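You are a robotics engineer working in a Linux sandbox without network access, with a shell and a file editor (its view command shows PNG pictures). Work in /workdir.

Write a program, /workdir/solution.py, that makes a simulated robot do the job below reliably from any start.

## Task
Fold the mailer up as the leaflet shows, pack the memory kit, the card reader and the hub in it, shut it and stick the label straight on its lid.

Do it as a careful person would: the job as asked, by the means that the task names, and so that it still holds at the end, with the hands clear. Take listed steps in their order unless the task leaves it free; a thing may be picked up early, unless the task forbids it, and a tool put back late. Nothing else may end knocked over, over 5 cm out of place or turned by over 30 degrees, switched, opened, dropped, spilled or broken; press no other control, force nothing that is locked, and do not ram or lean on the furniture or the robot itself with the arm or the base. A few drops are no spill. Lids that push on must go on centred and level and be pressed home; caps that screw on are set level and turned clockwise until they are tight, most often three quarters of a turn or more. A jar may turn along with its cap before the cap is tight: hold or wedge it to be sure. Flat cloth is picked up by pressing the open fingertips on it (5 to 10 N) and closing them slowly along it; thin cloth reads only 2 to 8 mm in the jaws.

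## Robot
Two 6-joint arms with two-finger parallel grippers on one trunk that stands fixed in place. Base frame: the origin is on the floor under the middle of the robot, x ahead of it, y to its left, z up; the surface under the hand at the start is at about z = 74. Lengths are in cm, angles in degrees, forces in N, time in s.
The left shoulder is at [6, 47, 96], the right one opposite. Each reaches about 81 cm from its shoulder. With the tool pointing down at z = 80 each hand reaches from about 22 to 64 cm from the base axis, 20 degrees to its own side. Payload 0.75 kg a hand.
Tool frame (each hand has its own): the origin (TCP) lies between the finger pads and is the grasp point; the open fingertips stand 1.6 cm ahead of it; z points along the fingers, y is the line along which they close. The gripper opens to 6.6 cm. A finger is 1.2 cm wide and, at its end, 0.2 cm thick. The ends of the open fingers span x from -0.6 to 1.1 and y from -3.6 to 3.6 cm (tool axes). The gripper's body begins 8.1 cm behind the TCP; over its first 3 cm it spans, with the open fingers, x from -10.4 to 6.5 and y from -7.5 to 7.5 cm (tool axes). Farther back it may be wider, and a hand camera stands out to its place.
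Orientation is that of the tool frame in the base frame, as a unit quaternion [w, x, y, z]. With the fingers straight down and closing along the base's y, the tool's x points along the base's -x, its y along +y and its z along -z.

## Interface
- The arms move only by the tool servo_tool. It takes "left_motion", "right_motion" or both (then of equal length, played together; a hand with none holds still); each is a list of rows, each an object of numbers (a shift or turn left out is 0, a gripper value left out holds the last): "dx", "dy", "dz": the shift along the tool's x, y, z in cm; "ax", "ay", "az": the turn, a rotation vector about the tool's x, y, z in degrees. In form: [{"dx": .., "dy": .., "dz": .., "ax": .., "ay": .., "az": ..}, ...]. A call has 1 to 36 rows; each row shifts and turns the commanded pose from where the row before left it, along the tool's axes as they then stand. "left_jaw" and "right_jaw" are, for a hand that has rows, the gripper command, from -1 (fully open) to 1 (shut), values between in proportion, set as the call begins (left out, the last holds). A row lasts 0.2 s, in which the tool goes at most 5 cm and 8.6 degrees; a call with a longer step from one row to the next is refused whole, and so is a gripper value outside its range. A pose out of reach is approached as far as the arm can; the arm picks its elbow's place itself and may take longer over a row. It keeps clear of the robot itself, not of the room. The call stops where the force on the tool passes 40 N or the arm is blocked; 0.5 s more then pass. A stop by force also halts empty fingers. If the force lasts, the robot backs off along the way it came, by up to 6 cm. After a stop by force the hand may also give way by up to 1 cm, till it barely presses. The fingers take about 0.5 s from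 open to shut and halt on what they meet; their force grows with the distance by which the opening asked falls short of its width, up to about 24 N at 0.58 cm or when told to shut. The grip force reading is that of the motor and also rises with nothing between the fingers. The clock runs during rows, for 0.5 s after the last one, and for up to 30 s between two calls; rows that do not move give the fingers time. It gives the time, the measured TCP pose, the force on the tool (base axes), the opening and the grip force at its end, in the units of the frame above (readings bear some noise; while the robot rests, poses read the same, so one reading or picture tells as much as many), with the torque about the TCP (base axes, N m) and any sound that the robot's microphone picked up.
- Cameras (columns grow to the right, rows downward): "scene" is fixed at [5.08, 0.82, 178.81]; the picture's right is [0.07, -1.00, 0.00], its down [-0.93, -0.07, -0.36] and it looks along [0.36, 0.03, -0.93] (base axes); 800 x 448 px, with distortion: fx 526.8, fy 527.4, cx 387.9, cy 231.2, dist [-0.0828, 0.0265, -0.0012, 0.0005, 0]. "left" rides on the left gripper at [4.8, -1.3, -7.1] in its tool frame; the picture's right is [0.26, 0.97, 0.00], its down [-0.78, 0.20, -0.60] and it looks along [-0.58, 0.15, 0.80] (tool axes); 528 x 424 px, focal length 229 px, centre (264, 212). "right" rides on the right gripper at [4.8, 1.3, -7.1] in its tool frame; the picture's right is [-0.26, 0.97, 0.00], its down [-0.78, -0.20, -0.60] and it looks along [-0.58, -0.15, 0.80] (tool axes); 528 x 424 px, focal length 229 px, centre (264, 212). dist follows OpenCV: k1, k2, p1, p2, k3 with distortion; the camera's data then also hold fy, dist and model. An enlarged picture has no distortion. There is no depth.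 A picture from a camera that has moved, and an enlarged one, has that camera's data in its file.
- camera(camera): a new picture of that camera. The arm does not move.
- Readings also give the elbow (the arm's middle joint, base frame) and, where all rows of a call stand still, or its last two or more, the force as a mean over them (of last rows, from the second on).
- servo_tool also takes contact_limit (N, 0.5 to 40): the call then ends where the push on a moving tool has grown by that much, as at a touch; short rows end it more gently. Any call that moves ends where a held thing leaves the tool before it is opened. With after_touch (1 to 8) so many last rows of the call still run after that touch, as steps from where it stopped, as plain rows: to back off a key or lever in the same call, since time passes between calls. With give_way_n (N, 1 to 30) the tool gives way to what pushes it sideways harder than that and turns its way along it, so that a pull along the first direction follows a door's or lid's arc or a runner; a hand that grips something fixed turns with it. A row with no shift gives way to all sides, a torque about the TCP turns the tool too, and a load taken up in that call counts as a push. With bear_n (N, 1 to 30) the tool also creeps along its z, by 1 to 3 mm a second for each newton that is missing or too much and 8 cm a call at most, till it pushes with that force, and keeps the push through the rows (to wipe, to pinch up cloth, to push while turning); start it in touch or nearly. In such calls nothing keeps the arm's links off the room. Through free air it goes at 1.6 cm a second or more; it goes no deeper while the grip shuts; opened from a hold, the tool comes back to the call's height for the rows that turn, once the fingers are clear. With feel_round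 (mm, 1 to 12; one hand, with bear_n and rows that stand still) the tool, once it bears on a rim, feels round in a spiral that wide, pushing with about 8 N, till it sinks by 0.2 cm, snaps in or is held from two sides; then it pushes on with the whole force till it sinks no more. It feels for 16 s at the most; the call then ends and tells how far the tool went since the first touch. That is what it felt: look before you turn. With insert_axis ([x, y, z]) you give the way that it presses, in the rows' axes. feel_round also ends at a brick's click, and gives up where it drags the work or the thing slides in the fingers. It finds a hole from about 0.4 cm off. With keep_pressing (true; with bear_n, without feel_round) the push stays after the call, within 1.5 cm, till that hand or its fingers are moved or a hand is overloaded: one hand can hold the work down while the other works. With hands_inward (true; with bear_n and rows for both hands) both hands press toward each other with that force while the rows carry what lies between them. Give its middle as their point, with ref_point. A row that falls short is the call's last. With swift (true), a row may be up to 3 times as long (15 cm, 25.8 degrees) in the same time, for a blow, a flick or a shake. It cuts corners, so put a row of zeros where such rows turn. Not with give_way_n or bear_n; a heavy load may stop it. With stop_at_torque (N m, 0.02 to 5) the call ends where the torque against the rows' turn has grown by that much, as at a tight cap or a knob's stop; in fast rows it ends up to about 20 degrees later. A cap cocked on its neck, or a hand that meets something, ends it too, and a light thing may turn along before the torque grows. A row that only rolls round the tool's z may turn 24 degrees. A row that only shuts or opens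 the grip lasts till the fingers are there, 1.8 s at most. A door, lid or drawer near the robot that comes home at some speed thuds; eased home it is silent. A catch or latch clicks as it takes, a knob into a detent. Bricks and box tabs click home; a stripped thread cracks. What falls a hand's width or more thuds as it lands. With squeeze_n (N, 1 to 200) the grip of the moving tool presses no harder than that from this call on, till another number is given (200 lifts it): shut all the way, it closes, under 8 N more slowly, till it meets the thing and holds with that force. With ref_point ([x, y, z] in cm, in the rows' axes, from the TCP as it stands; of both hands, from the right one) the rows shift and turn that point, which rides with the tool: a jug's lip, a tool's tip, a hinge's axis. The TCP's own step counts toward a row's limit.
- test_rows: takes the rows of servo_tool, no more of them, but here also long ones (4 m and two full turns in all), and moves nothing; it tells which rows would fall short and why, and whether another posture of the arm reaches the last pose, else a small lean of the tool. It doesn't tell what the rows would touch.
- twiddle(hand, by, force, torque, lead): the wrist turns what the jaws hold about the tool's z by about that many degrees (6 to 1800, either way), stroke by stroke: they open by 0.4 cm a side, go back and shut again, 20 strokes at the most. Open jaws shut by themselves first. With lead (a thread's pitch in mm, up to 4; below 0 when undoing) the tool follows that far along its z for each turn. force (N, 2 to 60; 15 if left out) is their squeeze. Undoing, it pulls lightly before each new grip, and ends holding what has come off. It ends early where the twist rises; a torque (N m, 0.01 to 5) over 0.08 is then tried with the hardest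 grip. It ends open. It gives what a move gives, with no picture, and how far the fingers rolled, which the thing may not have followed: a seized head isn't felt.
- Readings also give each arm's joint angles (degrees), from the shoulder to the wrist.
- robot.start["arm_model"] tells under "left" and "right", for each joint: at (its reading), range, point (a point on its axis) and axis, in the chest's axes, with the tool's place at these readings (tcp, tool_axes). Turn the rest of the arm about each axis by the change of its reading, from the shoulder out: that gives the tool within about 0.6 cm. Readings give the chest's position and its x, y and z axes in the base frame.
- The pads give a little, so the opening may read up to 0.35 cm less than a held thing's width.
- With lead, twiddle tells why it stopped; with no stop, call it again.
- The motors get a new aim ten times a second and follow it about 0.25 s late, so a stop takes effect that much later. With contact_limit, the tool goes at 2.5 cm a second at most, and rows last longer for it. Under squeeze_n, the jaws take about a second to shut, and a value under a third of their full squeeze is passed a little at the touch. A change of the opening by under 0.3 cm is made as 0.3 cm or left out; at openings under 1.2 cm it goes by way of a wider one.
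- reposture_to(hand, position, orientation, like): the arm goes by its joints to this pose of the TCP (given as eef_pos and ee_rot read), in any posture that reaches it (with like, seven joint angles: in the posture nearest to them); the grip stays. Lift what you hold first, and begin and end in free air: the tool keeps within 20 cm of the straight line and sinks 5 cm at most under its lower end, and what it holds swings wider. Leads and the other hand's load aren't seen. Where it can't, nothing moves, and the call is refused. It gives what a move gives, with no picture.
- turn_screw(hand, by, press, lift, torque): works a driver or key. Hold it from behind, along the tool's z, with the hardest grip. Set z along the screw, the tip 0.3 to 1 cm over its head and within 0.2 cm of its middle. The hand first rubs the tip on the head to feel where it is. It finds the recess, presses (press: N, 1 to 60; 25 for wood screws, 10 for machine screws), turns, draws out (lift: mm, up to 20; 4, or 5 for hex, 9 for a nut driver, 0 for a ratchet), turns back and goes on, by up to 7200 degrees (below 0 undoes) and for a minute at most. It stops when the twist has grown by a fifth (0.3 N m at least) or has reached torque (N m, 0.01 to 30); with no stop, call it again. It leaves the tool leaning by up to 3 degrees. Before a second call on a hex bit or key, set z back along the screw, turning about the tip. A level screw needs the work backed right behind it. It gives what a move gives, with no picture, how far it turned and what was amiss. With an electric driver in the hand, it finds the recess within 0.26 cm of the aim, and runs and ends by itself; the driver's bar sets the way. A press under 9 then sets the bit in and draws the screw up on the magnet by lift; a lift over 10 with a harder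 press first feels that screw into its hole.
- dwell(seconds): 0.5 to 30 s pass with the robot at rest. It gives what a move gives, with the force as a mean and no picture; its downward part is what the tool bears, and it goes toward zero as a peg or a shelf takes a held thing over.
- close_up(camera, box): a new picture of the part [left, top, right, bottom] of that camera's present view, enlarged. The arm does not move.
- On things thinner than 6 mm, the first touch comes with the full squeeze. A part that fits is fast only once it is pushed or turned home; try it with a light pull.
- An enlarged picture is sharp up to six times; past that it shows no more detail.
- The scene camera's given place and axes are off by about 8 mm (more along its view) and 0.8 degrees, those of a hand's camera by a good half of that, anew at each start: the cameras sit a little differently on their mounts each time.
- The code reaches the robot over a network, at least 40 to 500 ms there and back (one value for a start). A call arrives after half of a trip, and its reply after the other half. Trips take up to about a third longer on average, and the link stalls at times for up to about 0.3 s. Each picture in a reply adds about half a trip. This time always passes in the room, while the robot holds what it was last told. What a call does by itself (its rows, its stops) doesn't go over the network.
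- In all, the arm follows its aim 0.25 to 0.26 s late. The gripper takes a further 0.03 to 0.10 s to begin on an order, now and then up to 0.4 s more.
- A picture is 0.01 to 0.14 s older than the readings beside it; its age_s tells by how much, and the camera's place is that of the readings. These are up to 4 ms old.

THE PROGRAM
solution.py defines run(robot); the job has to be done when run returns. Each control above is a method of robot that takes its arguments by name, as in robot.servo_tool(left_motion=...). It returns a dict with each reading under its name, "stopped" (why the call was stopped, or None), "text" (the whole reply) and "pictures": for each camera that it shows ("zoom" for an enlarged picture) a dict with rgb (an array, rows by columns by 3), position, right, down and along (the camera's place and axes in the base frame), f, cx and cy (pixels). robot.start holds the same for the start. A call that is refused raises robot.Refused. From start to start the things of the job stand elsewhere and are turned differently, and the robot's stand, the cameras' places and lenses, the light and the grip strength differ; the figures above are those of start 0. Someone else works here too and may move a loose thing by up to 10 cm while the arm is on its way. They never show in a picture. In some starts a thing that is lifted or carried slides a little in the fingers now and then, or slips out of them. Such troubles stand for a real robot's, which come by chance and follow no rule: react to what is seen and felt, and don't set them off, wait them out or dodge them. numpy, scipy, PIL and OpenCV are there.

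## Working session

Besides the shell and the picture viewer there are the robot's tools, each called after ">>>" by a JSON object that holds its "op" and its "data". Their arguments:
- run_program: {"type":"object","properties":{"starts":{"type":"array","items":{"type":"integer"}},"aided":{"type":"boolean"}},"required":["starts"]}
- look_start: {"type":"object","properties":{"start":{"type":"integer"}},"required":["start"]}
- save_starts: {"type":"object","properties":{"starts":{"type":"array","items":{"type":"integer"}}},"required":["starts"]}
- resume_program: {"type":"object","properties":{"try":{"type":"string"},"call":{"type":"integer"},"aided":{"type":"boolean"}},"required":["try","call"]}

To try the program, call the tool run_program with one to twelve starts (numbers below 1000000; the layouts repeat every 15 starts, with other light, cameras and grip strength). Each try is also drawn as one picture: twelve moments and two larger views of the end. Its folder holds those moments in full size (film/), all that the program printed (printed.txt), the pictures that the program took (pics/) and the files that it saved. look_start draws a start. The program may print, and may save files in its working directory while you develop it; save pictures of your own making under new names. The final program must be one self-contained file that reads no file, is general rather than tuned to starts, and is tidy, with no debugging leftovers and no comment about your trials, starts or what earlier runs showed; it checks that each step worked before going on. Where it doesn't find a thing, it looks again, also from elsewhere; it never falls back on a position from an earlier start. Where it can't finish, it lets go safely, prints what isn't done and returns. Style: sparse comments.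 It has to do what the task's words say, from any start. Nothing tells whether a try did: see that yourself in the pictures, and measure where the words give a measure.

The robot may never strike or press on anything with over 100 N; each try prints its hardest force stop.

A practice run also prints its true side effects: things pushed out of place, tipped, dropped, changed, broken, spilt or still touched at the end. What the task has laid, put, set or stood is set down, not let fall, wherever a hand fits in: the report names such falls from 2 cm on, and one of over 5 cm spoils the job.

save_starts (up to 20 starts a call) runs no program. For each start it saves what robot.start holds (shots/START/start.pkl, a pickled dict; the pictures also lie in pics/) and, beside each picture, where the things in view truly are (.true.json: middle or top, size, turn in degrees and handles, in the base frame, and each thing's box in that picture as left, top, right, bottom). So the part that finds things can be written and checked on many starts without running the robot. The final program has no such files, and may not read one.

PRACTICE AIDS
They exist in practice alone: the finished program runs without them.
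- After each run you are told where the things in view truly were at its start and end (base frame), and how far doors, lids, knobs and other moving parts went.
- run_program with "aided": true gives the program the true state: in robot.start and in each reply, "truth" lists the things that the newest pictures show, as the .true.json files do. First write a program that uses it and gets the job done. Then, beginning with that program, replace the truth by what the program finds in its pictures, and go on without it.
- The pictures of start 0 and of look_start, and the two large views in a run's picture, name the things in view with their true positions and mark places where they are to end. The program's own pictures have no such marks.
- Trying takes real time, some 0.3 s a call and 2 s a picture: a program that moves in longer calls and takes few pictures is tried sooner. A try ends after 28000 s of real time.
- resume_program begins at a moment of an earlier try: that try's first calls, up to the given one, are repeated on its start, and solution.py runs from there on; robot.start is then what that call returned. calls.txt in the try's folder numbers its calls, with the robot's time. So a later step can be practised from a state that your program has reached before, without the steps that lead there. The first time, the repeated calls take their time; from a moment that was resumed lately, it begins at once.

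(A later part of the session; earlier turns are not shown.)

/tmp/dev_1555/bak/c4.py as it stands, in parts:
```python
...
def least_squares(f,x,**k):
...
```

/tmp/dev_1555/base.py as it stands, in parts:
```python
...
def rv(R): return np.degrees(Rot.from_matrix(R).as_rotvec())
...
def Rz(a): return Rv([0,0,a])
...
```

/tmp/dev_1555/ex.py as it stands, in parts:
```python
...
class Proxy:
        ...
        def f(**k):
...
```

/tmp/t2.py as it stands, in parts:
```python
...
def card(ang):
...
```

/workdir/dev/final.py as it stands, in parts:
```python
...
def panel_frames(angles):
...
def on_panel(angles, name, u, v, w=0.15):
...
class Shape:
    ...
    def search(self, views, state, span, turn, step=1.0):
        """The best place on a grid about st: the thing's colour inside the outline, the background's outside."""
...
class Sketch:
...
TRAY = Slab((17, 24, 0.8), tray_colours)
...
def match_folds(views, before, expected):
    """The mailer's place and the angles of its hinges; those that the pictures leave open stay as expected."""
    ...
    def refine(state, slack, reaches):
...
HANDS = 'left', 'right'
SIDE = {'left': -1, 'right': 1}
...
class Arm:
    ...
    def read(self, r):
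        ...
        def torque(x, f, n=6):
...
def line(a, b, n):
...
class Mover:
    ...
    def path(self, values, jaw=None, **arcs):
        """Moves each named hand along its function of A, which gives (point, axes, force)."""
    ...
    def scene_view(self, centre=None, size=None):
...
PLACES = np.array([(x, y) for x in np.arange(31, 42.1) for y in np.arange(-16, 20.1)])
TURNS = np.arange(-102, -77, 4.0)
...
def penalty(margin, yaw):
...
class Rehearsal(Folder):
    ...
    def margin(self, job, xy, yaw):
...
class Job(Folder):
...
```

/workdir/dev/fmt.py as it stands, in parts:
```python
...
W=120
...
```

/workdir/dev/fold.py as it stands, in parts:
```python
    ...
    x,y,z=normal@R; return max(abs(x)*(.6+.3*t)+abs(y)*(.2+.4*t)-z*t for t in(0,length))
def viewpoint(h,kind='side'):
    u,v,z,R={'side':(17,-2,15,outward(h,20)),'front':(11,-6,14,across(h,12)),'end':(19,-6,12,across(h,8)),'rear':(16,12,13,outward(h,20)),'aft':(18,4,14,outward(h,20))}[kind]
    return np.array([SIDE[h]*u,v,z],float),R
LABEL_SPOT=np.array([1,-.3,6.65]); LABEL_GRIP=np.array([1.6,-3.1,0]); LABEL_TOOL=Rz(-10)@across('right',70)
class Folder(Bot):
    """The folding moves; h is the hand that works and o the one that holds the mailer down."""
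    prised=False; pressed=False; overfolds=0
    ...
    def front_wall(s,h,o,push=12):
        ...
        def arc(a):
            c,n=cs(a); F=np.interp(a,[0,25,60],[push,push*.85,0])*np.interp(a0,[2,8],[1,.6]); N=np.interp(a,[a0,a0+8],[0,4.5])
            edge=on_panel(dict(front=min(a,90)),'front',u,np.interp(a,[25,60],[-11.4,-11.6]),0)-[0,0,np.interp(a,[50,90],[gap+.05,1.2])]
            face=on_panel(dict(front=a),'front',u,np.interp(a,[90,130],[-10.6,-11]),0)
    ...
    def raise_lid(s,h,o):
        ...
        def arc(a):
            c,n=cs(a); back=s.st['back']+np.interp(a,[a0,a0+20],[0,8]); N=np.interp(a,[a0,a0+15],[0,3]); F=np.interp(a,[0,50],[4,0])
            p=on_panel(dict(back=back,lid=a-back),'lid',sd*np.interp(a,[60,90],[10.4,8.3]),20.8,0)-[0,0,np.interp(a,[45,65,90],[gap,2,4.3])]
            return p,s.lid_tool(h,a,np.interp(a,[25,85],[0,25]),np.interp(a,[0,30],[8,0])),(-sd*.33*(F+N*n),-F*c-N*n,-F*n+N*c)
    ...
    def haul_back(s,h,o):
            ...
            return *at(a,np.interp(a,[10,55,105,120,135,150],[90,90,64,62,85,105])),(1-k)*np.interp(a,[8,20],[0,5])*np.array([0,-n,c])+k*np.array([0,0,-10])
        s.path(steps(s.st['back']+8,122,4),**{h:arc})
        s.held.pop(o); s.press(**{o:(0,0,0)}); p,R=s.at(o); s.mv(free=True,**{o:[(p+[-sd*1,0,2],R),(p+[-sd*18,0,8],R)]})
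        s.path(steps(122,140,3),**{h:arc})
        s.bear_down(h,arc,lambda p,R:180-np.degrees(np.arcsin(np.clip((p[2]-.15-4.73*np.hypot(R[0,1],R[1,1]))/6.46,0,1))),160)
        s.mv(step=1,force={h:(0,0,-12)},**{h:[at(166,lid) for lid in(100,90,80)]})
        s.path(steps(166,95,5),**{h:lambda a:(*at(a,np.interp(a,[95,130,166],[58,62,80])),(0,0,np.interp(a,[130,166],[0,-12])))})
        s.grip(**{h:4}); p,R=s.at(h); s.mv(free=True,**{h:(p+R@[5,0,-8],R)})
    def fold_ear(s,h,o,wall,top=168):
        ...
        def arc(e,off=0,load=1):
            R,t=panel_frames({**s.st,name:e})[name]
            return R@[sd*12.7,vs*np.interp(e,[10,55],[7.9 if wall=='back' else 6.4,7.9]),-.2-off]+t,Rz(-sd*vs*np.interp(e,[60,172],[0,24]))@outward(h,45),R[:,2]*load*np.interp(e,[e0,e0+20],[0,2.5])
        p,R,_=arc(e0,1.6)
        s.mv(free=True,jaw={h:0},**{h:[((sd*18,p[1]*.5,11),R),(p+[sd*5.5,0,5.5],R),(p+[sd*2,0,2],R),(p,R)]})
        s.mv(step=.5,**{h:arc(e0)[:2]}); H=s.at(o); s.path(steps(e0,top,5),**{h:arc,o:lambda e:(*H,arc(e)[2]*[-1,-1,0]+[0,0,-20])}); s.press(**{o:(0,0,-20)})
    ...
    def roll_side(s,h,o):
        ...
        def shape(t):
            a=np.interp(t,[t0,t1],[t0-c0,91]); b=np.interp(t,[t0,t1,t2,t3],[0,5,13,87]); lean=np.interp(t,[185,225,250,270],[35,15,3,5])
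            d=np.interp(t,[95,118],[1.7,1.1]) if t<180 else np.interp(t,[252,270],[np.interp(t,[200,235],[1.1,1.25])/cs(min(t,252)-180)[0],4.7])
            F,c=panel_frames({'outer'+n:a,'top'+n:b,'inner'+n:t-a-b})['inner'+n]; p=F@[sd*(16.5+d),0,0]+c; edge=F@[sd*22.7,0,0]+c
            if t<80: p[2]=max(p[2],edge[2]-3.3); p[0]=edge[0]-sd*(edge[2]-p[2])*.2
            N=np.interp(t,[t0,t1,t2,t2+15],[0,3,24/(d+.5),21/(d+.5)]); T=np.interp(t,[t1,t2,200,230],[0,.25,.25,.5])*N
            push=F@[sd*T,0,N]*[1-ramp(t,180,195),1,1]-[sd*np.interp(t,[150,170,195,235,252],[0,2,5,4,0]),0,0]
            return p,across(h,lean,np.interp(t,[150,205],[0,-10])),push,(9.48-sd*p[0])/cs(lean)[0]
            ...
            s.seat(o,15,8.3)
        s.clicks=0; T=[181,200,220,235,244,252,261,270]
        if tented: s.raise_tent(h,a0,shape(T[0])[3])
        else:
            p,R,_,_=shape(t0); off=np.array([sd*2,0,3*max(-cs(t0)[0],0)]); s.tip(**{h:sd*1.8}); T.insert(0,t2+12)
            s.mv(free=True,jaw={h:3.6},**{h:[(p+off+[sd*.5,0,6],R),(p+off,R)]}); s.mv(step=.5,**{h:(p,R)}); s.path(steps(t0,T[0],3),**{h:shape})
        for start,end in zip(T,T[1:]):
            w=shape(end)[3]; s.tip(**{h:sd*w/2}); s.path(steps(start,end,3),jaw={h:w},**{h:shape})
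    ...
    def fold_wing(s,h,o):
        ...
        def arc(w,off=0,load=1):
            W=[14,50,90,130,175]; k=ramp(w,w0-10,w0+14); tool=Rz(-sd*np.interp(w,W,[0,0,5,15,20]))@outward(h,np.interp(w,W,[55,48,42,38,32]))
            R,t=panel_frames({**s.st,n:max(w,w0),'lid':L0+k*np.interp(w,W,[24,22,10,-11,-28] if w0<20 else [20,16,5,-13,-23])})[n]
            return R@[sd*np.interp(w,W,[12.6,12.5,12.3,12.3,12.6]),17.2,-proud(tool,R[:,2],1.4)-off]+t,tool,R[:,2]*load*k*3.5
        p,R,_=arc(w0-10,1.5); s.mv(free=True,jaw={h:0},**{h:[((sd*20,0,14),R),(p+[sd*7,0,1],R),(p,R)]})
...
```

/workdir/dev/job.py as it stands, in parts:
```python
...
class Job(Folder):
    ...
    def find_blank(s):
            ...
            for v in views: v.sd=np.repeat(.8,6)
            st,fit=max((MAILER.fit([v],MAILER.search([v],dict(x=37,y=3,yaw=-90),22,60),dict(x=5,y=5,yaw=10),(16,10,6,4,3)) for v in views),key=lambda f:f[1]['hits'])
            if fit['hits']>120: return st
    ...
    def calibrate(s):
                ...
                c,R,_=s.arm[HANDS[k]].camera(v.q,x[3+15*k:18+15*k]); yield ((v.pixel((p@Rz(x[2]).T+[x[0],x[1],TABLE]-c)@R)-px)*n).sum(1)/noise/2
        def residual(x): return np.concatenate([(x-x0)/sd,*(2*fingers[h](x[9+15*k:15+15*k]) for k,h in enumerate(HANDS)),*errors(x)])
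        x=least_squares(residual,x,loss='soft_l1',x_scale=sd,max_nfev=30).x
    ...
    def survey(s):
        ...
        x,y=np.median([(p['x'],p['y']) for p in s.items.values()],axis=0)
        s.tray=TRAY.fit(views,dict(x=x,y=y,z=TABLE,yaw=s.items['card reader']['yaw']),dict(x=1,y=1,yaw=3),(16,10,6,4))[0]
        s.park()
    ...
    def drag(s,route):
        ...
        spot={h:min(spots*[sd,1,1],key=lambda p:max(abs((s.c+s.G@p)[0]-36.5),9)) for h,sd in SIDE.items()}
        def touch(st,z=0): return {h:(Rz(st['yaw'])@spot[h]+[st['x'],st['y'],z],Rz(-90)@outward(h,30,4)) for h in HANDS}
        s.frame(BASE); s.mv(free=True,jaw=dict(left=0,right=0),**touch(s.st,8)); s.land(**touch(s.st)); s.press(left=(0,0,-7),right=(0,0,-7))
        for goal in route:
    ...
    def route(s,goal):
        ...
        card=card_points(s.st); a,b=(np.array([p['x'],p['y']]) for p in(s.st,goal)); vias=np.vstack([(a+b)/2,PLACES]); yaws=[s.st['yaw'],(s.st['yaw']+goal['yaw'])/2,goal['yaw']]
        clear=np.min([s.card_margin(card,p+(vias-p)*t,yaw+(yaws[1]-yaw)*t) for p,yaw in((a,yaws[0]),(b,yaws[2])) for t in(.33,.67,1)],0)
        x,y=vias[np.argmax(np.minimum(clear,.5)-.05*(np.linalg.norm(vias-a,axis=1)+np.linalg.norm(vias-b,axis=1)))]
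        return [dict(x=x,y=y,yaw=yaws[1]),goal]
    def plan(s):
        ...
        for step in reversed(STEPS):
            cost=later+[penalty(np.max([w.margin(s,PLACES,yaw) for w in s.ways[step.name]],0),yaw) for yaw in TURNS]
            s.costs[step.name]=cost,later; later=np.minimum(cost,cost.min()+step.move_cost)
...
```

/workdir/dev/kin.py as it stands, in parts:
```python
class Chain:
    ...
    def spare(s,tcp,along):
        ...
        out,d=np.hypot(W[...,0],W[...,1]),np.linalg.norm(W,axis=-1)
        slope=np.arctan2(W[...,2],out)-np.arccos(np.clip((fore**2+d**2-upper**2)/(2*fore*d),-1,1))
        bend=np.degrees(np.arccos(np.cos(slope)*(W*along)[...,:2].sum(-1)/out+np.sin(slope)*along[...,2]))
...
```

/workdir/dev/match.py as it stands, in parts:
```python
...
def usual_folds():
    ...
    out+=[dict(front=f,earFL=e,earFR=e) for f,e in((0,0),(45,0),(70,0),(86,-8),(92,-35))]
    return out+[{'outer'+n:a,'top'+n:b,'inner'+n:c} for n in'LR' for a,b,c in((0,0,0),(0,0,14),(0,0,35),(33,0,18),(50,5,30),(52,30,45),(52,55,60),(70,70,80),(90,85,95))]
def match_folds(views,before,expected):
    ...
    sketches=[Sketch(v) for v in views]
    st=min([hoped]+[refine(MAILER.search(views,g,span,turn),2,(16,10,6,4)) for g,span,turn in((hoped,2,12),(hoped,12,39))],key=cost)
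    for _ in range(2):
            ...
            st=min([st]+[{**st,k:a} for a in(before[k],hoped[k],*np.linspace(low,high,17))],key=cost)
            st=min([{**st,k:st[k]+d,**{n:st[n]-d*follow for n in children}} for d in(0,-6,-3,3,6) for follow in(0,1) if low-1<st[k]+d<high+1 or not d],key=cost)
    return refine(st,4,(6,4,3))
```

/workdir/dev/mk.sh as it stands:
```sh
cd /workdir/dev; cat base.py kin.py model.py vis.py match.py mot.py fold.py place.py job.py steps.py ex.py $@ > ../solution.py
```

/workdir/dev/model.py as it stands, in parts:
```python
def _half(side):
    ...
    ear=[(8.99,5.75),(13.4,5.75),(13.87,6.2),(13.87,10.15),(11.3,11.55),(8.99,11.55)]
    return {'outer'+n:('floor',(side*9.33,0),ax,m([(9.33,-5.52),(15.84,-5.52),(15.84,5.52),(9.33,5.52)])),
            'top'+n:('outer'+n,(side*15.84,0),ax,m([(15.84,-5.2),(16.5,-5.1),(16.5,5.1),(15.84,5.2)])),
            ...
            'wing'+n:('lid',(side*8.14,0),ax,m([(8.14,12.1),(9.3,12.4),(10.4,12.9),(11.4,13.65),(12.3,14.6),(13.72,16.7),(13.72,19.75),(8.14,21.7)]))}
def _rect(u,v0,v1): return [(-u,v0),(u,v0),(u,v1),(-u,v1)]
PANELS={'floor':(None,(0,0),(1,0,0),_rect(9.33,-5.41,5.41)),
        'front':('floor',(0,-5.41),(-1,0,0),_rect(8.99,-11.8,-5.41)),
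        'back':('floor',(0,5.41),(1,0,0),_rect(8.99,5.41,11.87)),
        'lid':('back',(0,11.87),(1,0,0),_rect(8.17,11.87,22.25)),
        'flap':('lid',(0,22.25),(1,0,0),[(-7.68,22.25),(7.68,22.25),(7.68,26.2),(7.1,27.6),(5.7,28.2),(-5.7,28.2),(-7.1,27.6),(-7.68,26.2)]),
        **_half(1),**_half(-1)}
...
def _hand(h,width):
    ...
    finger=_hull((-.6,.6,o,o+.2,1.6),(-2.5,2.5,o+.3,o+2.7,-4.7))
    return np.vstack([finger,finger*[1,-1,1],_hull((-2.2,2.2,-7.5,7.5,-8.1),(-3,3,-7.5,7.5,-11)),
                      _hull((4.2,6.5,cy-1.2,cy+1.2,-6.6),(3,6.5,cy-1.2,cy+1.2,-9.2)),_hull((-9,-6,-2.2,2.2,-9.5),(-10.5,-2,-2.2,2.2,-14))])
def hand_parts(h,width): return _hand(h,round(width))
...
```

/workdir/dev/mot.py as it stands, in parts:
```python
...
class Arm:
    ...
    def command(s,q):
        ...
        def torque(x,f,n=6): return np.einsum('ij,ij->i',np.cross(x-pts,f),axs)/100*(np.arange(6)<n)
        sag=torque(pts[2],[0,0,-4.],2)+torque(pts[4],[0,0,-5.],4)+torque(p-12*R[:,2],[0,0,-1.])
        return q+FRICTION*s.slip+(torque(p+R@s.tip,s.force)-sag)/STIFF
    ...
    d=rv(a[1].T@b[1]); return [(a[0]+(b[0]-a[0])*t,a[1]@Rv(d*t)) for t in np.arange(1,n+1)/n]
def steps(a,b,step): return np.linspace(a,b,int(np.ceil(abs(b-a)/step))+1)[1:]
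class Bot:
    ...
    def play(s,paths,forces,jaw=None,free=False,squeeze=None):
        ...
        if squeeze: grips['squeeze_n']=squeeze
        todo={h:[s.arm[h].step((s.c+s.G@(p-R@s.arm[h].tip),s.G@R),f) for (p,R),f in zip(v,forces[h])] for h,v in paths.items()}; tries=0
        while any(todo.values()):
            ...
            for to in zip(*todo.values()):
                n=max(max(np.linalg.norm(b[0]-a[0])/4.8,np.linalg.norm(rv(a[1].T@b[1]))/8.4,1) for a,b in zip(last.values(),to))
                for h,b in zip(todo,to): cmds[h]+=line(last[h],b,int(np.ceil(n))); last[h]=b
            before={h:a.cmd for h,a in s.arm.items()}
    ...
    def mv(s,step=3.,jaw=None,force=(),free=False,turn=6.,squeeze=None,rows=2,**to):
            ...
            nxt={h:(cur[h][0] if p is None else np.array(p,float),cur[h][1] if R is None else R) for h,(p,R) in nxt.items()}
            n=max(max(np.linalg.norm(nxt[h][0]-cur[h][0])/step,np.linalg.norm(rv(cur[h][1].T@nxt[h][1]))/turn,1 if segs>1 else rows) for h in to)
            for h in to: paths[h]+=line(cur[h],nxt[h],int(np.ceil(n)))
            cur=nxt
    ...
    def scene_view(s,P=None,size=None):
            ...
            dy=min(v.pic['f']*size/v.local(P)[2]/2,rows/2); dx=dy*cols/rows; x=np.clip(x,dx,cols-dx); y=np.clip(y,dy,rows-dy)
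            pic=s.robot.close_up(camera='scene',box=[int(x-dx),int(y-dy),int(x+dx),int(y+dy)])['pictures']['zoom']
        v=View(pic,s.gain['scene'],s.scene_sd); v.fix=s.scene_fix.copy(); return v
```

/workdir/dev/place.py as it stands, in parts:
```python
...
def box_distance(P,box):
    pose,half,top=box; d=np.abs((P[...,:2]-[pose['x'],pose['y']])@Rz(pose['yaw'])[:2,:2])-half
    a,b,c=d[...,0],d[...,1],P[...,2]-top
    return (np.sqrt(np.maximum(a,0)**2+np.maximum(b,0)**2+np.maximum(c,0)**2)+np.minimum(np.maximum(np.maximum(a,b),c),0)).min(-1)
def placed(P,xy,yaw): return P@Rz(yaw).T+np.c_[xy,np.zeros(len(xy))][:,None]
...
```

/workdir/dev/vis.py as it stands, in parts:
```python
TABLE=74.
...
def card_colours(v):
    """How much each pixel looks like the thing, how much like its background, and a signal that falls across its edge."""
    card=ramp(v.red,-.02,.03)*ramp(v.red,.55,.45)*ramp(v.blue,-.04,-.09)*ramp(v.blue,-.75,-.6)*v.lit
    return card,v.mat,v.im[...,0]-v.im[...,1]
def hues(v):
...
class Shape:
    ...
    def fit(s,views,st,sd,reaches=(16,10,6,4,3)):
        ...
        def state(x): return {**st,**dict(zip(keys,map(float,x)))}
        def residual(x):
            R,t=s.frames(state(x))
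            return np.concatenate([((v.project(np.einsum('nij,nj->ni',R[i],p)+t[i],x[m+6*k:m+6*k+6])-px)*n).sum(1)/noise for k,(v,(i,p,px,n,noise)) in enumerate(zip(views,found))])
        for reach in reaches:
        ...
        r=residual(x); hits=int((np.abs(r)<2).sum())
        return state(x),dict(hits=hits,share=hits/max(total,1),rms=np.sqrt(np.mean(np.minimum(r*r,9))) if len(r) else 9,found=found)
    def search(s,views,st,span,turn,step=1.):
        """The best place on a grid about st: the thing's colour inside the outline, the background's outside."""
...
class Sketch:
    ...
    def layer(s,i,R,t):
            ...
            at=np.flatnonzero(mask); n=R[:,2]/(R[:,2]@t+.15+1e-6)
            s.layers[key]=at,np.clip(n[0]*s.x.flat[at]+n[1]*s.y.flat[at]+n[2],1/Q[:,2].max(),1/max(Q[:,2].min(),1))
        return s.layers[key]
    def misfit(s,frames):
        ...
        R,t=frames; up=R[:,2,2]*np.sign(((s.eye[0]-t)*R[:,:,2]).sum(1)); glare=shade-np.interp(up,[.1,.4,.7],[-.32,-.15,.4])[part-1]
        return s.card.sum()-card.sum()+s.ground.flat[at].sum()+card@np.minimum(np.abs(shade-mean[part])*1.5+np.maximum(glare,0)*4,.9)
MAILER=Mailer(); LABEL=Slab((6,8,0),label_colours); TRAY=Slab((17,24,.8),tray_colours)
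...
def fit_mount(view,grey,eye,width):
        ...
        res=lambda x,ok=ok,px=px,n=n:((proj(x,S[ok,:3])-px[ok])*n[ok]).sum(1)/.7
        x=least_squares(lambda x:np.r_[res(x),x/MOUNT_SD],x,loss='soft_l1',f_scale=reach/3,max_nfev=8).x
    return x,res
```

```bash
cd /workdir/dev; cat > odd.py <<'E'
import ast,re
src=open('final.py').read(); L=src.split('\n')
for n in ast.walk(ast.parse(src)):
    if isinstance(n,(ast.Assign,ast.Return,ast.Expr,ast.AugAssign)) and n.end_lineno>n.lineno and not isinstance(n.value,ast.Constant):
        l=L[n.lineno-1:n.end_lineno]; deep=max(len(x)-len(x.lstrip()) for x in l)-n.col_offset>4
        if deep or len(l[-1].strip())>2 or re.search(r'[-+*@/] \S*[\[(]$',l[0]): print(n.lineno,'\n'.join(x[n.col_offset:] for x in l))
E
python odd.py
```

```text
146 PANELS = {
    'floor': (None, (0, 0), (1, 0, 0), rectangle(9.33, -5.41, 5.41)),
    'front': ('floor', (0, -5.41), (-1, 0, 0), rectangle(8.99, -11.8, -5.41)),
    'back': ('floor', (0, 5.41), (1, 0, 0), rectangle(8.99, 5.41, 11.87)),
    'lid': ('back', (0, 11.87), (1, 0, 0), rectangle(8.17, 11.87, 22.25)),
    'flap': (
        'lid', (0, 22.25), (1, 0, 0),
        [
            (-7.68, 22.25), (7.68, 22.25), (7.68, 26.2), (7.1, 27.6), (5.7, 28.2), (-5.7, 28.2), (-7.1, 27.6),
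            (-7.68, 26.2)
        ]
    ),
    **side_panels(1), **side_panels(-1)
}
2424 STEPS = [
    Step(
        'raising the front wall', Folder.front_wall, [LED_BY['left']],
        lambda job: job.state['front'] > (80.5 if job.overfolds < 3 else 70), beyond(front=35), 9
    ),
    Step('raising the back wall', Folder.back_wall, list(LED_BY.values()), beyond(back=70), beyond(back=35), 8),
    *[ear_step(hand, wall) for hand in HANDS for wall in ('front', 'back')],
    Step(
        'squaring the walls', Folder.square_walls, [LED_BY['right']], lambda job: True,
        lambda job: job.state['outerL'] > 78 or min(job.state['front'], job.state['back']) > 80, 12
    ),
    side_step('left'), side_step('right'), wing_step('right'), wing_step('left'),
    Step('folding the flap', Folder.fold_flap, [LED_BY['left']], beyond(flap=50), beyond(flap=30)),
    *map(pack_step, ITEMS),
    Step(
        'shutting the lid', Folder.shut, [LED_BY['left']], lambda job: job.pressed and job.state['lid'] > 78,
        beyond(lid=72), 11
    ),
    Step(
        'sticking the label on', Job.stick_label, [LED_BY['right']], lambda job: job.labelled, tries=3,
        rehearsed=Folder.lay_label, move_cost=3
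    )
]
117 return {
    'outer' + end: (
        'floor', (side * 9.33, 0), axis, mirror([(9.33, -5.52), (15.84, -5.52), (15.84, 5.52), (9.33, 5.52)])
    ),
    'top' + end: (
        'outer' + end, (side * 15.84, 0), axis, mirror([(15.84, -5.2), (16.5, -5.1), (16.5, 5.1), (15.84, 5.2)])
    ),
    'inner' + end: (
        'top' + end, (side * 16.5, 0), axis, mirror([(16.5, -5.1), (22.7, -4.82), (22.7, 4.82), (16.5, 5.1)])
    ),
    'earF' + end: ('front', (side * 8.99, 0), axis, mirror([(u, -v) for u, v in ear])),
    'earB' + end: ('back', (side * 8.99, 0), axis, mirror(ear)),
    'wing'
    + end: (
        'lid', (side * 8.14, 0), axis,
        mirror(
            [
                (8.14, 12.1), (9.3, 12.4), (10.4, 12.9), (11.4, 13.65), (12.3, 14.6), (13.72, 16.7), (13.72, 19.75),
                (8.14, 21.7)
            ]
        )
    )
}
199 return np.vstack(
    [
        finger, finger * [1, -1, 1], tapered_box((-2.2, 2.2, -7.5, 7.5, -8.1), (-3, 3, -7.5, 7.5, -11)),
        tapered_box(
            (4.2, 6.5, camera_y - 1.2, camera_y + 1.2, -6.6), (3, 6.5, camera_y - 1.2, camera_y + 1.2, -9.2)
        ),
        tapered_box((-9, -6, -2.2, 2.2, -9.5), (-10.5, -2, -2.2, 2.2, -14))
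    ]
)
317 card = ramp(view.red, -0.02, 0.03) * ramp(view.red, 0.55, 0.45) * ramp(view.blue, -0.04, -0.09) * ramp(
    view.blue, -0.75, -0.6
) * view.lit
688 return out + [
    {'outer' + n: a, 'top' + n: b, 'inner' + n: c}
    for n in 'LR'
    for a, b, c in (
        (0, 0, 0), (0, 0, 14), (0, 0, 35), (33, 0, 18), (50, 5, 30), (52, 30, 45), (52, 55, 60), (70, 70, 80),
        (90, 85, 95)
    )
]
720 state = min(
    [hoped] + [
        refine(MAILER.search(views, g, span, turn), 2, (16, 10, 6, 4))
        for g, span, turn in ((hoped, 2, 12), (hoped, 12, 39))
    ],
    key=cost
)
1045 u, v, z, R = {
    'side': (17, -2, 15, outward(hand, 20)),
    'front': (11, -6, 14, across(hand, 12)),
    'end': (19, -6, 12, across(hand, 8)),
    'rear': (16, 12, 13, outward(hand, 20)),
    'aft': (18, 4, 14, outward(hand, 20))
}[kind]
1782 return (
    np.sqrt(np.maximum(a, 0) ** 2 + np.maximum(b, 0) ** 2 + np.maximum(c, 0) ** 2)
    + np.minimum(np.maximum(np.maximum(a, b), c), 0)
).min(-1)
83 slope = np.arctan2(to_wrist[..., 2], out) - np.arccos(
    np.clip((fore ** 2 + d ** 2 - upper ** 2) / (2 * fore * d), -1, 1)
)
462 return (
    unpack(x),
    dict(
        hits=hits, share=hits / max(total, 1), rms=np.sqrt(np.mean(np.minimum(r * r, 9))) if len(r) else 9,
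        found=found
    )
)
610 return self.card.sum() - card.sum() + self.ground.flat[at].sum() + card @ np.minimum(
    np.abs(shade - mean[part]) * 1.5 + np.maximum(glare, 0) * 4, 0.9
)
669 x = least_squares(
    lambda x: np.r_[residual(x), x / MOUNT_SD], x, loss='soft_l1', f_scale=reach / 3, max_nfev=8
).x
806 sag = torque(points[2], [0, 0, -4.0], 2) + torque(points[4], [0, 0, -5.0], 4) + torque(
    p - 12 * R[:, 2], [0, 0, -1.0]
)
870 todo = {
    hand: [
        self.arm[hand].step((self.origin + self.axes @ (p - R @ self.arm[hand].tip), self.axes @ R), f)
        for (p, R), f in zip(v, forces[hand])
    ]
    for hand, v in paths.items()
}
1262 self.bear_down(
    hand, arc,
    lambda p, R: 180 - np.degrees(
        np.arcsin(np.clip((p[2] - 0.15 - 4.73 * np.hypot(R[0, 1], R[1, 1])) / 6.46, 0, 1))
    ),
    160
)
1270 self.path(
    steps(166, 95, 5),
    **{
        hand: lambda a: (
            *at(a, np.interp(a, [95, 130, 166], [58, 62, 80])), (0, 0, np.interp(a, [130, 166], [0, -12]))
        )
    }
)
1301 self.move(
    free=True, jaw={hand: 0},
    **{
        hand: [
            ((side * 18, p[1] * 0.5, 11), R), (p + [side * 5.5, 0, 5.5], R), (p + [side * 2, 0, 2], R), (p, R)
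        ]
    }
)
2035 self.tray = TRAY.fit(
    views, dict(x=x, y=y, z=TABLE, yaw=self.items['card reader']['yaw']), dict(x=1, y=1, yaw=3), (16, 10, 6, 4)
)[0]
2119 clear = np.min(
    [
        self.card_margin(card, p + (vias - p) * t, yaw + (yaws[1] - yaw) * t)
        for p, yaw in ((a, yaws[0]), (b, yaws[2]))
        for t in (0.33, 0.67, 1)
    ],
    0
)
2127 x, y = vias[
    np.argmax(
        np.minimum(clear, 0.5) - 0.05 * (np.linalg.norm(vias - a, axis=1) + np.linalg.norm(vias - b, axis=1))
    )
]
432 return np.concatenate(
    [
        (
            (view.project(np.einsum('nij,nj->ni', R[i], p) + t[i], x[m + 6 * k:m + 6 * k + 6]) - px) * n
        ).sum(1)
        / noise
        for k, (view, (i, p, px, n, noise)) in enumerate(zip(views, found))
    ]
)
583 self.layers[key] = (
    at,
    np.clip(
        n[0] * self.x.flat[at] + n[1] * self.y.flat[at] + n[2], 1 / Q[:, 2].max(), 1 / max(Q[:, 2].min(), 1)
    )
)
738 state = min(
    [
        {**state, k: state[k] + d, **{n: state[n] - d * follow for n in children}}
        for d in (0, -6, -3, 3, 6)
        for follow in (0, 1)
        if low - 1 < state[k] + d < high + 1 or not d
    ],
    key=cost
)
943 n = max(
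    max(
        np.linalg.norm(there[hand][0] - here[hand][0]) / step,
        np.linalg.norm(rotation_vector(here[hand][1].T @ there[hand][1])) / turn, 1 if legs > 1 else rows
    )
    for hand in to
)
1015 pic = self.robot.close_up(
    camera='scene', box=[int(x - dx), int(y - dy), int(x + dx), int(y + dy)]
)['pictures']['zoom']
1138 edge = on_panel(dict(front=min(a, 90)), 'front', u, np.interp(a, [25, 60], [-11.4, -11.6]), 0) - [
    0, 0, np.interp(a, [50, 90], [gap + 0.05, 1.2])
]
1220 p = on_panel(dict(back=back, lid=a - back), 'lid', side * np.interp(a, [60, 90], [10.4, 8.3]), 20.8, 0) - [
    0, 0, np.interp(a, [45, 65, 90], [gap, 2, 4.3])
]
1292 return (
    R @ [
        side * 12.7, sense * np.interp(e, [10, 55], [7.9 if wall == 'back' else 6.4, 7.9]), -0.2 - off
    ] + t,
    turn_z(-side * sense * np.interp(e, [60, 172], [0, 24])) @ outward(hand, 45),
    R[:, 2] * load * np.interp(e, [e0, e0 + 20], [0, 2.5])
)
1468 d = (
    np.interp(t, [95, 118], [1.7, 1.1])
    if t < 180
    else np.interp(
        t, [252, 270], [np.interp(t, [200, 235], [1.1, 1.25]) / cos_sin(min(t, 252) - 180)[0], 4.7]
    )
)
1483 push = F @ [side * T, 0, N] * [1 - ramp(t, 180, 195), 1, 1] - [
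    side * np.interp(t, [150, 170, 195, 235, 252], [0, 2, 5, 4, 0]), 0, 0
]
1569 tool = turn_z(-side * np.interp(w, stages, [0, 0, 5, 15, 20])) @ outward(
    hand, np.interp(w, stages, [55, 48, 42, 38, 32])
)
1572 R, t = panel_frames(
    {
        **self.state, panel: max(w, w0),
        'lid': lid0 + k * np.interp(w, stages, [24, 22, 10, -11, -28] if w0 < 20 else [20, 16, 5, -13, -23])
    }
)[panel]
1578 return (
    R @ [
        side * np.interp(w, stages, [12.6, 12.5, 12.3, 12.3, 12.6]), 17.2, -proud(tool, R[:, 2], 1.4) - off
    ] + t,
    tool, R[:, 2] * load * k * 3.5
)
1925 state, fit = max(
    (
        MAILER.fit(
            [v], MAILER.search([v], dict(x=37, y=3, yaw=-90), 22, 60), dict(x=5, y=5, yaw=10),
            (16, 10, 6, 4, 3)
        )
        for v in views
    ),
    key=lambda f: f[1]['hits']
)
1972 return np.concatenate(
    [
        (x - x0) / sd, *(2 * fingers[hand](x[9 + 15 * k:15 + 15 * k]) for k, hand in enumerate(HANDS)),
        *errors(x)
    ]
)
2076 return {
    hand: (
        turn_z(state['yaw']) @ spot[hand] + [state['x'], state['y'], z], turn_z(-90) @ outward(hand, 30, 4)
    )
    for hand in HANDS
}
2144 cost = later + [
    penalty(np.max([w.margin(self, PLACES, yaw) for w in self.ways[step.name]], 0), yaw) for yaw in TURNS
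]
```

```bash
cd /workdir/dev; cp final.py /tmp/final0.py; python - <<'E'
def sub(f,*pairs):
    t=open(f).read()
    for a,b in pairs:
        assert t.count(a)==1,(f,a,t.count(a)); t=t.replace(a,b)
    open(f,'w').write(t)
def doc(f,**docs):
    import re
    t=open(f).read()
    for k,d in docs.items():
        t,n=re.subn(r'^( *)((?:def|class) %s\b.*:)\n'%k,lambda m:'%s%s\n%s    """%s"""\n'%(m[1],m[2],m[1],d),t,count=1,flags=re.M); assert n,k
    open(f,'w').write(t)
sub('kin.py',("slope=np.arctan2(W[...,2],out)-np.arccos(np.clip((fore**2+d**2-upper**2)/(2*fore*d),-1,1))","at_wrist=np.arccos(np.clip((fore**2+d**2-upper**2)/(2*fore*d),-1,1)); slope=np.arctan2(W[...,2],out)-at_wrist"))
t=open('model.py').read(); a=t.index("    return {'outer'+n:"); b=t.index("def _rect")
t=t[:a]+'''    outer=[(9.33,-5.52),(15.84,-5.52),(15.84,5.52),(9.33,5.52)]; top=[(15.84,-5.2),(16.5,-5.1),(16.5,5.1),(15.84,5.2)]; inner=[(16.5,-5.1),(22.7,-4.82),(22.7,4.82),(16.5,5.1)]
    wing=[(8.14,12.1),(9.3,12.4),(10.4,12.9),(11.4,13.65),(12.3,14.6),(13.72,16.7),(13.72,19.75),(8.14,21.7)]
    return {'outer'+n:('floor',(side*9.33,0),ax,m(outer)),'top'+n:('outer'+n,(side*15.84,0),ax,m(top)),'inner'+n:('top'+n,(side*16.5,0),ax,m(inner)),
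            'earF'+n:('front',(side*8.99,0),ax,m([(u,-v) for u,v in ear])),'earB'+n:('back',(side*8.99,0),ax,m(ear)),'wing'+n:('lid',(side*8.14,0),ax,m(wing))}
'''+t[b:]; open('model.py','w').write(t)
F="[(-7.68,22.25),(7.68,22.25),(7.68,26.2),(7.1,27.6),(5.7,28.2),(-5.7,28.2),(-7.1,27.6),(-7.68,26.2)]"
sub('model.py',(F,"FLAP"),("PANELS={","FLAP="+F+"\nPANELS={"),
("""    return np.vstack([finger,finger*[1,-1,1],_hull((-2.2,2.2,-7.5,7.5,-8.1),(-3,3,-7.5,7.5,-11)),
                      _hull((4.2,6.5,cy-1.2,cy+1.2,-6.6),(3,6.5,cy-1.2,cy+1.2,-9.2)),_hull((-9,-6,-2.2,2.2,-9.5),(-10.5,-2,-2.2,2.2,-14))])""",
"""    body=_hull((-2.2,2.2,-7.5,7.5,-8.1),(-3,3,-7.5,7.5,-11)); camera=_hull((4.2,6.5,-1.2,1.2,-6.6),(3,6.5,-1.2,1.2,-9.2))+[0,cy,0]
    handle=_hull((-9,-6,-2.2,2.2,-9.5),(-10.5,-2,-2.2,2.2,-14))
    return np.vstack([finger,finger*[1,-1,1],body,camera,handle])"""))
doc('model.py',_half='The panels at one end of the blank, each as (parent, hinge point, hinge axis, outline).',_hull='Points on the surface between two rectangles, each given as (x0, x1, y0, y1, z).')
sub('vis.py',("    card=ramp(v.red,-.02,.03)*ramp(v.red,.55,.45)*ramp(v.blue,-.04,-.09)*ramp(v.blue,-.75,-.6)*v.lit\n","    reddish=ramp(v.red,-.02,.03)*ramp(v.red,.55,.45); card=reddish*ramp(v.blue,-.04,-.09)*ramp(v.blue,-.75,-.6)*v.lit\n"),
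("""            R,t=s.frames(state(x))
            return np.concatenate([((v.project(np.einsum('nij,nj->ni',R[i],p)+t[i],x[m+6*k:m+6*k+6])-px)*n).sum(1)/noise for k,(v,(i,p,px,n,noise)) in enumerate(zip(views,found))])""",
"""            R,t=s.frames(state(x)); errors=[]
            for v,fix,(i,p,px,n,noise) in zip(views,x[m:].reshape(-1,6),found):
                P=np.einsum('nij,nj->ni',R[i],p)+t[i]; errors.append(((v.project(P,fix)-px)*n).sum(1)/noise)
            return np.concatenate(errors)"""),
("        return state(x),dict(hits=hits,share=hits/max(total,1),rms=np.sqrt(np.mean(np.minimum(r*r,9))) if len(r) else 9,found=found)","        rms=np.sqrt(np.mean(np.minimum(r*r,9))) if len(r) else 9\n        return state(x),dict(hits=hits,share=hits/max(total,1),rms=rms,found=found)"),
("            s.layers[key]=at,np.clip(n[0]*s.x.flat[at]+n[1]*s.y.flat[at]+n[2],","            nearness=n[0]*s.x.flat[at]+n[1]*s.y.flat[at]+n[2]\n            s.layers[key]=at,np.clip(nearness,"),
("        return s.card.sum()-card.sum()+s.ground.flat[at].sum()+card@np.minimum(np.abs(shade-mean[part])*1.5+np.maximum(glare,0)*4,.9)","        uneven=np.minimum(np.abs(shade-mean[part])*1.5+np.maximum(glare,0)*4,.9)\n        return s.card.sum()-card.sum()+s.ground.flat[at].sum()+card@uneven"),
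("        x=least_squares(lambda x:np.r_[res(x),x/MOUNT_SD],x,loss='soft_l1',f_scale=reach/3,max_nfev=8).x","        fit=least_squares(lambda x:np.r_[res(x),x/MOUNT_SD],x,loss='soft_l1',f_scale=reach/3,max_nfev=8); x=fit.x"))
sub('match.py',("    return out+[{'outer'+n:a,'top'+n:b,'inner'+n:c} for n in'LR' for a,b,c in((0,0,0),(0,0,14),(0,0,35),(33,0,18),(50,5,30),(52,30,45),(52,55,60),(70,70,80),(90,85,95))]",
"    rolls=(0,0,0),(0,0,14),(0,0,35),(33,0,18),(50,5,30),(52,30,45),(52,55,60),(70,70,80),(90,85,95)\n    return out+[{'outer'+n:a,'top'+n:b,'inner'+n:c} for n in'LR' for a,b,c in rolls]"),
("    st=min([hoped]+[refine(MAILER.search(views,g,span,turn),2,(16,10,6,4)) for g,span,turn in((hoped,2,12),(hoped,12,39))],key=cost)","    places=[refine(MAILER.search(views,hoped,span,turn),2,(16,10,6,4)) for span,turn in((2,12),(12,39))]\n    st=min(hoped,*places,key=cost)"),
("            st=min([{**st,k:st[k]+d,**{n:st[n]-d*follow for n in children}} for d in(0,-6,-3,3,6) for follow in(0,1) if low-1<st[k]+d<high+1 or not d],key=cost)",
"            nudges=[d for d in(0,-6,-3,3,6) if low-1<st[k]+d<high+1 or not d]\n            options=[{**st,k:st[k]+d,**{n:st[n]-d*follow for n in children}} for d in nudges for follow in(0,1)]; st=min(options,key=cost)"))
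sub('mot.py',("        sag=torque(pts[2],[0,0,-4.],2)+torque(pts[4],[0,0,-5.],4)+torque(p-12*R[:,2],[0,0,-1.])","        weights=(pts[2],4,2),(pts[4],5,4),(p-12*R[:,2],1,6); sag=sum(torque(x,[0,0,-w],n) for x,w,n in weights)"),
("        todo={h:[s.arm[h].step((s.c+s.G@(p-R@s.arm[h].tip),s.G@R),f) for (p,R),f in zip(v,forces[h])] for h,v in paths.items()}; tries=0",
"        todo={}; tries=0\n        for h,v in paths.items():\n            a=s.arm[h]; todo[h]=[a.step((s.c+s.G@(p-R@a.tip),s.G@R),f) for (p,R),f in zip(v,forces[h])]"),
("                n=max(max(np.linalg.norm(b[0]-a[0])/4.8,np.linalg.norm(rv(a[1].T@b[1]))/8.4,1) for a,b in zip(last.values(),to))\n                for h,b in zip(todo,to): cmds[h]+=line(last[h],b,int(np.ceil(n))); last[h]=b",
"                n=max(1,*(rows_between(last[h],pose,4.8,8.4) for h,pose in zip(todo,to)))\n                for h,pose in zip(todo,to): cmds[h]+=line(last[h],pose,n); last[h]=pose"),
("            n=max(max(np.linalg.norm(nxt[h][0]-cur[h][0])/step,np.linalg.norm(rv(cur[h][1].T@nxt[h][1]))/turn,1 if segs>1 else rows) for h in to)\n            for h in to: paths[h]+=line(cur[h],nxt[h],int(np.ceil(n)))",
"            n=max(1 if segs>1 else rows,*(rows_between(cur[h],nxt[h],step,turn) for h in to))\n            for h in to: paths[h]+=line(cur[h],nxt[h],n)"),
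("def steps(a,b,step)","def rows_between(a,b,step,turn): return int(np.ceil(max(np.linalg.norm(b[0]-a[0])/step,np.linalg.norm(rv(a[1].T@b[1]))/turn)))\ndef steps(a,b,step)"),
("            pic=s.robot.close_up(camera='scene',box=[int(x-dx),int(y-dy),int(x+dx),int(y+dy)])","            box=[int(x-dx),int(y-dy),int(x+dx),int(y+dy)]; pic=s.robot.close_up(camera='scene',box=box)"))
doc('mot.py',tip='Sets the point that is steered: a fingertip, by its offset along the line of closing.')
sub('fold.py',("def viewpoint(h,kind='side'):\n    u,v,z,R={'side':(17,-2,15,outward(h,20)),'front':(11,-6,14,across(h,12)),'end':(19,-6,12,across(h,8)),'rear':(16,12,13,outward(h,20)),'aft':(18,4,14,outward(h,20))}[kind]\n    return np.array([SIDE[h]*u,v,z],float),R",
"VIEWPOINTS={'side':(17,-2,15,outward,20),'front':(11,-6,14,across,12),'end':(19,-6,12,across,8),'rear':(16,12,13,outward,20),'aft':(18,4,14,outward,20)}\ndef viewpoint(h,kind='side'):\n    u,v,z,facing,lean=VIEWPOINTS[kind]\n    return np.array([SIDE[h]*u,v,z],float),facing(h,lean)"),
("; h is the hand that works and o the one that holds the mailer down.",": one hand works while the other holds the mailer down."),
("            edge=on_panel(dict(front=min(a,90)),'front',u,np.interp(a,[25,60],[-11.4,-11.6]),0)-[0,0,np.interp(a,[50,90],[gap+.05,1.2])]","            below=np.interp(a,[50,90],[gap+.05,1.2]); edge=on_panel(dict(front=min(a,90)),'front',u,np.interp(a,[25,60],[-11.4,-11.6]),0)-[0,0,below]"),
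("            p=on_panel(dict(back=back,lid=a-back),'lid',sd*np.interp(a,[60,90],[10.4,8.3]),20.8,0)-[0,0,np.interp(a,[45,65,90],[gap,2,4.3])]","            p=on_panel(dict(back=back,lid=a-back),'lid',sd*np.interp(a,[60,90],[10.4,8.3]),20.8,0); p[2]-=np.interp(a,[45,65,90],[gap,2,4.3])"),
("        s.bear_down(h,arc,lambda p,R:180-np.degrees(np.arcsin(np.clip((p[2]-.15-4.73*np.hypot(R[0,1],R[1,1]))/6.46,0,1))),160)","        s.bear_down(h,arc,reached,160)"),
("        s.path(steps(s.st['back']+8,122,4),**{h:arc})","""        def reached(p,R):
            height=p[2]-.15-4.73*np.hypot(R[0,1],R[1,1]); return 180-np.degrees(np.arcsin(np.clip(height/6.46,0,1)))
        def ease(a): return *at(a,np.interp(a,[95,130,166],[58,62,80])),(0,0,np.interp(a,[130,166],[0,-12]))
        s.path(steps(s.st['back']+8,122,4),**{h:arc})"""),
("**{h:lambda a:(*at(a,np.interp(a,[95,130,166],[58,62,80])),(0,0,np.interp(a,[130,166],[0,-12])))})","**{h:ease})"),
("            return R@[sd*12.7,vs*np.interp(e,[10,55],[7.9 if wall=='back' else 6.4,7.9]),-.2-off]+t,","            v=vs*np.interp(e,[10,55],[7.9 if wall=='back' else 6.4,7.9])\n            return R@[sd*12.7,v,-.2-off]+t,"),
("        s.mv(free=True,jaw={h:0},**{h:[((sd*18,p[1]*.5,11),R),(p+[sd*5.5,0,5.5],R),(p+[sd*2,0,2],R),(p,R)]})","        way=(sd*18,p[1]*.5,11),p+[sd*5.5,0,5.5],p+[sd*2,0,2],p; s.mv(free=True,jaw={h:0},**{h:[(point,R) for point in way]})"),
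("            d=np.interp(t,[95,118],[1.7,1.1]) if t<180 else np.interp(t,[252,270],[np.interp(t,[200,235],[1.1,1.25])/cs(min(t,252)-180)[0],4.7])\n",
"            d=np.interp(t,[95,118],[1.7,1.1])\n            if t>=180:\n                d=np.interp(t,[200,235],[1.1,1.25])/cs(min(t,252)-180)[0]; d=np.interp(t,[252,270],[d,4.7])\n"),
("            push=F@[sd*T,0,N]*[1-ramp(t,180,195),1,1]-[sd*np.interp(t,[150,170,195,235,252],[0,2,5,4,0]),0,0]","            inward=np.interp(t,[150,170,195,235,252],[0,2,5,4,0]); push=F@[sd*T,0,N]*[1-ramp(t,180,195),1,1]-[sd*inward,0,0]"),
("""; tool=Rz(-sd*np.interp(w,W,[0,0,5,15,20]))@outward(h,np.interp(w,W,[55,48,42,38,32]))
            R,t=panel_frames({**s.st,n:max(w,w0),'lid':L0+k*np.interp(w,W,[24,22,10,-11,-28] if w0<20 else [20,16,5,-13,-23])})[n]
            return R@[sd*np.interp(w,W,[12.6,12.5,12.3,12.3,12.6]),17.2,""","""; lean=np.interp(w,W,[55,48,42,38,32]); tool=Rz(-sd*np.interp(w,W,[0,0,5,15,20]))@outward(h,lean)
            sway=np.interp(w,W,[24,22,10,-11,-28] if w0<20 else [20,16,5,-13,-23]); R,t=panel_frames({**s.st,n:max(w,w0),'lid':L0+k*sway})[n]; u=sd*np.interp(w,W,[12.6,12.5,12.3,12.3,12.6])
            return R@[u,17.2,"""),
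("s.clicks=0; T=[181,200,220,235,244,252,261,270]","s.clicks=0; stages=[181,200,220,235,244,252,261,270]"),("shape(T[0])[3]","shape(stages[0])[3]"),("T.insert(0,","stages.insert(0,"),("steps(t0,T[0],3)","steps(t0,stages[0],3)"),("for start,end in zip(T,T[1:])","for start,end in zip(stages,stages[1:])"),
("F,c=panel_frames({'outer'+n:a,'top'+n:b,'inner'+n:t-a-b})['inner'+n]; p=F@[sd*(16.5+d),0,0]+c; edge=F@[sd*22.7,0,0]+c","wall,origin=panel_frames({'outer'+n:a,'top'+n:b,'inner'+n:t-a-b})['inner'+n]; p=wall@[sd*(16.5+d),0,0]+origin; edge=wall@[sd*22.7,0,0]+origin"),("push=F@[sd*T,0,N]","push=wall@[sd*T,0,N]"))
doc('fold.py',bear_down='Presses on along the arc till the crease is at the goal or gives no more; returns the angle reached.',front_wall='Prises the edge of the flat wall off the table, or, once there is a gap, bends the wall over.',
 back_wall='The back wall is reached by way of the lid: that is prised up, raised, pinched and hauled over.',fold_wing='Bends a wing of the lid in, following the lid as it sways.',fold_flap='Pinches the tuck flap and bends it against the lid.')
sub('place.py',("    a,b,c=d[...,0],d[...,1],P[...,2]-top\n    return (np.sqrt(np.maximum(a,0)**2+np.maximum(b,0)**2+np.maximum(c,0)**2)+np.minimum(np.maximum(np.maximum(a,b),c),0)).min(-1)",
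"    a,b,c=d[...,0],d[...,1],P[...,2]-top; outside=np.sqrt(np.maximum(a,0)**2+np.maximum(b,0)**2+np.maximum(c,0)**2)\n    inside=np.minimum(np.maximum(np.maximum(a,b),c),0); return (outside+inside).min(-1)"))
sub('job.py',("            st,fit=max((MAILER.fit([v],MAILER.search([v],dict(x=37,y=3,yaw=-90),22,60),dict(x=5,y=5,yaw=10),(16,10,6,4,3)) for v in views),key=lambda f:f[1]['hits'])",
"            guesses=[MAILER.search([v],dict(x=37,y=3,yaw=-90),22,60) for v in views]\n            fits=[MAILER.fit([v],guess,dict(x=5,y=5,yaw=10),(16,10,6,4,3)) for v,guess in zip(views,guesses)]; st,fit=max(fits,key=lambda f:f[1]['hits'])"),
("        def residual(x): return np.concatenate([(x-x0)/sd,*(2*fingers[h](x[9+15*k:15+15*k]) for k,h in enumerate(HANDS)),*errors(x)])","        def residual(x):\n            mounts=[2*fingers[h](x[9+15*k:15+15*k]) for k,h in enumerate(HANDS)]; return np.concatenate([(x-x0)/sd,*mounts,*errors(x)])"),
("        s.tray=TRAY.fit(views,dict(x=x,y=y,z=TABLE,yaw=s.items['card reader']['yaw']),dict(","        guess=dict(x=x,y=y,z=TABLE,yaw=s.items['card reader']['yaw']); s.tray=TRAY.fit(views,guess,dict("),
("        def touch(st,z=0): return {h:(Rz(st['yaw'])@spot[h]+[st['x'],st['y'],z],Rz(-90)@outward(h,30,4)) for h in HANDS}","        def touch(st,z=0):\n            middle=[st['x'],st['y'],z]; return {h:(Rz(st['yaw'])@spot[h]+middle,Rz(-90)@outward(h,30,4)) for h in HANDS}"),
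("""        clear=np.min([s.card_margin(card,p+(vias-p)*t,yaw+(yaws[1]-yaw)*t) for p,yaw in((a,yaws[0]),(b,yaws[2])) for t in(.33,.67,1)],0)
        x,y=vias[np.argmax(np.minimum(clear,.5)-.05*(np.linalg.norm(vias-a,axis=1)+np.linalg.norm(vias-b,axis=1)))]""",
"""        ends=(a,yaws[0]),(b,yaws[2]); stops=[(p+(vias-p)*t,yaw+(yaws[1]-yaw)*t) for p,yaw in ends for t in(.33,.67,1)]
        clear=np.min([s.card_margin(card,*stop) for stop in stops],0); length=np.linalg.norm(vias-a,axis=1)+np.linalg.norm(vias-b,axis=1)
        x,y=vias[np.argmax(np.minimum(clear,.5)-.05*length)]"""),
("            cost=later+[penalty(np.max([w.margin(s,PLACES,yaw) for w in s.ways[step.name]],0),yaw) for yaw in TURNS]","            ways=s.ways[step.name]; cost=later+[penalty(np.max([w.margin(s,PLACES,yaw) for w in ways],0),yaw) for yaw in TURNS]"))
doc('job.py',Job='Finds the things, keeps track of the mailer and works through the steps.')
E
python fmt.py; python odd.py
cat > same.py <<'E'
import sys,pickle,importlib.util,numpy as np
def load(p):
    sp=importlib.util.spec_from_file_location('m',p); m=importlib.util.module_from_spec(sp); sp.loader.exec_module(m); return m
def trace(m):
    out=[]; P=m.Rehearsal.play
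    def play(s,paths,forces,*a,**k):
        for h,v in paths.items(): out.extend(np.r_[p,R.ravel(),f] for (p,R),f in zip(v,forces[h]))
        return P(s,paths,forces,*a,**k)
    m.Rehearsal.play=play; st=dict.fromkeys(m.HINGES,0.)
    for step in m.STEPS: w=[m.Rehearsal(st,step,h) for h in step.hands]; st=w[0].state; out.append(np.resize(w[0].swept.sum(0),15)/100)
    S=pickle.load(open('/workdir/shots/3/start.pkl','rb')); rows=[]
    class R:
        start=S
        def servo_tool(s,**k): rows.append([x for v in k.values() for x in([y for r in v for y in r.values()] if isinstance(v,list) else [v])]); return {**S,'stopped':None,'text':''}
        def camera(s,camera): return S
    j=m.Job(R()); j.park(); j.hold('left',(1,2,.3),m.outward('left',10),2,10); b=j.find_blank()
    V=[j.scene_view()]; f=m.match_folds(V,{**j.state,**b},dict(front=6))
    return np.array(out),np.concatenate(rows),np.array(list(f.values()))
A,B=(trace(load(p)) for p in sys.argv[1:3])
for a,b in zip(A,B): print(a.shape,b.shape,np.abs(a-b).max() if a.shape==b.shape else '')
E
python same.py /tmp/final0.py final.py
```

```text
2374 lines 103657 chars
2339 STEPS = [
    Step(
        'raising the front wall', Folder.front_wall, [LED_BY['left']],
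        lambda job: job.state['front'] > (80.5 if job.overfolds < 3 else 70), beyond(front=35), 9
    ),
    Step('raising the back wall', Folder.back_wall, list(LED_BY.values()), beyond(back=70), beyond(back=35), 8),
    *[ear_step(hand, wall) for hand in HANDS for wall in ('front', 'back')],
    Step(
        'squaring the walls', Folder.square_walls, [LED_BY['right']], lambda job: True,
        lambda job: job.state['outerL'] > 78 or min(job.state['front'], job.state['back']) > 80, 12
    ),
    side_step('left'), side_step('right'), wing_step('right'), wing_step('left'),
    Step('folding the flap', Folder.fold_flap, [LED_BY['left']], beyond(flap=50), beyond(flap=30)),
    *map(pack_step, ITEMS),
    Step(
        'shutting the lid', Folder.shut, [LED_BY['left']], lambda job: job.pressed and job.state['lid'] > 78,
        beyond(lid=72), 11
    ),
    Step(
        'sticking the label on', Job.stick_label, [LED_BY['right']], lambda job: job.labelled, tries=3,
        rehearsed=Folder.lay_label, move_cost=3
    )
]
(3773, 15) (3773, 15) 2.168404344971009e-18
(665,) (665,) 0.0
(19,) (19,) 0.0
```

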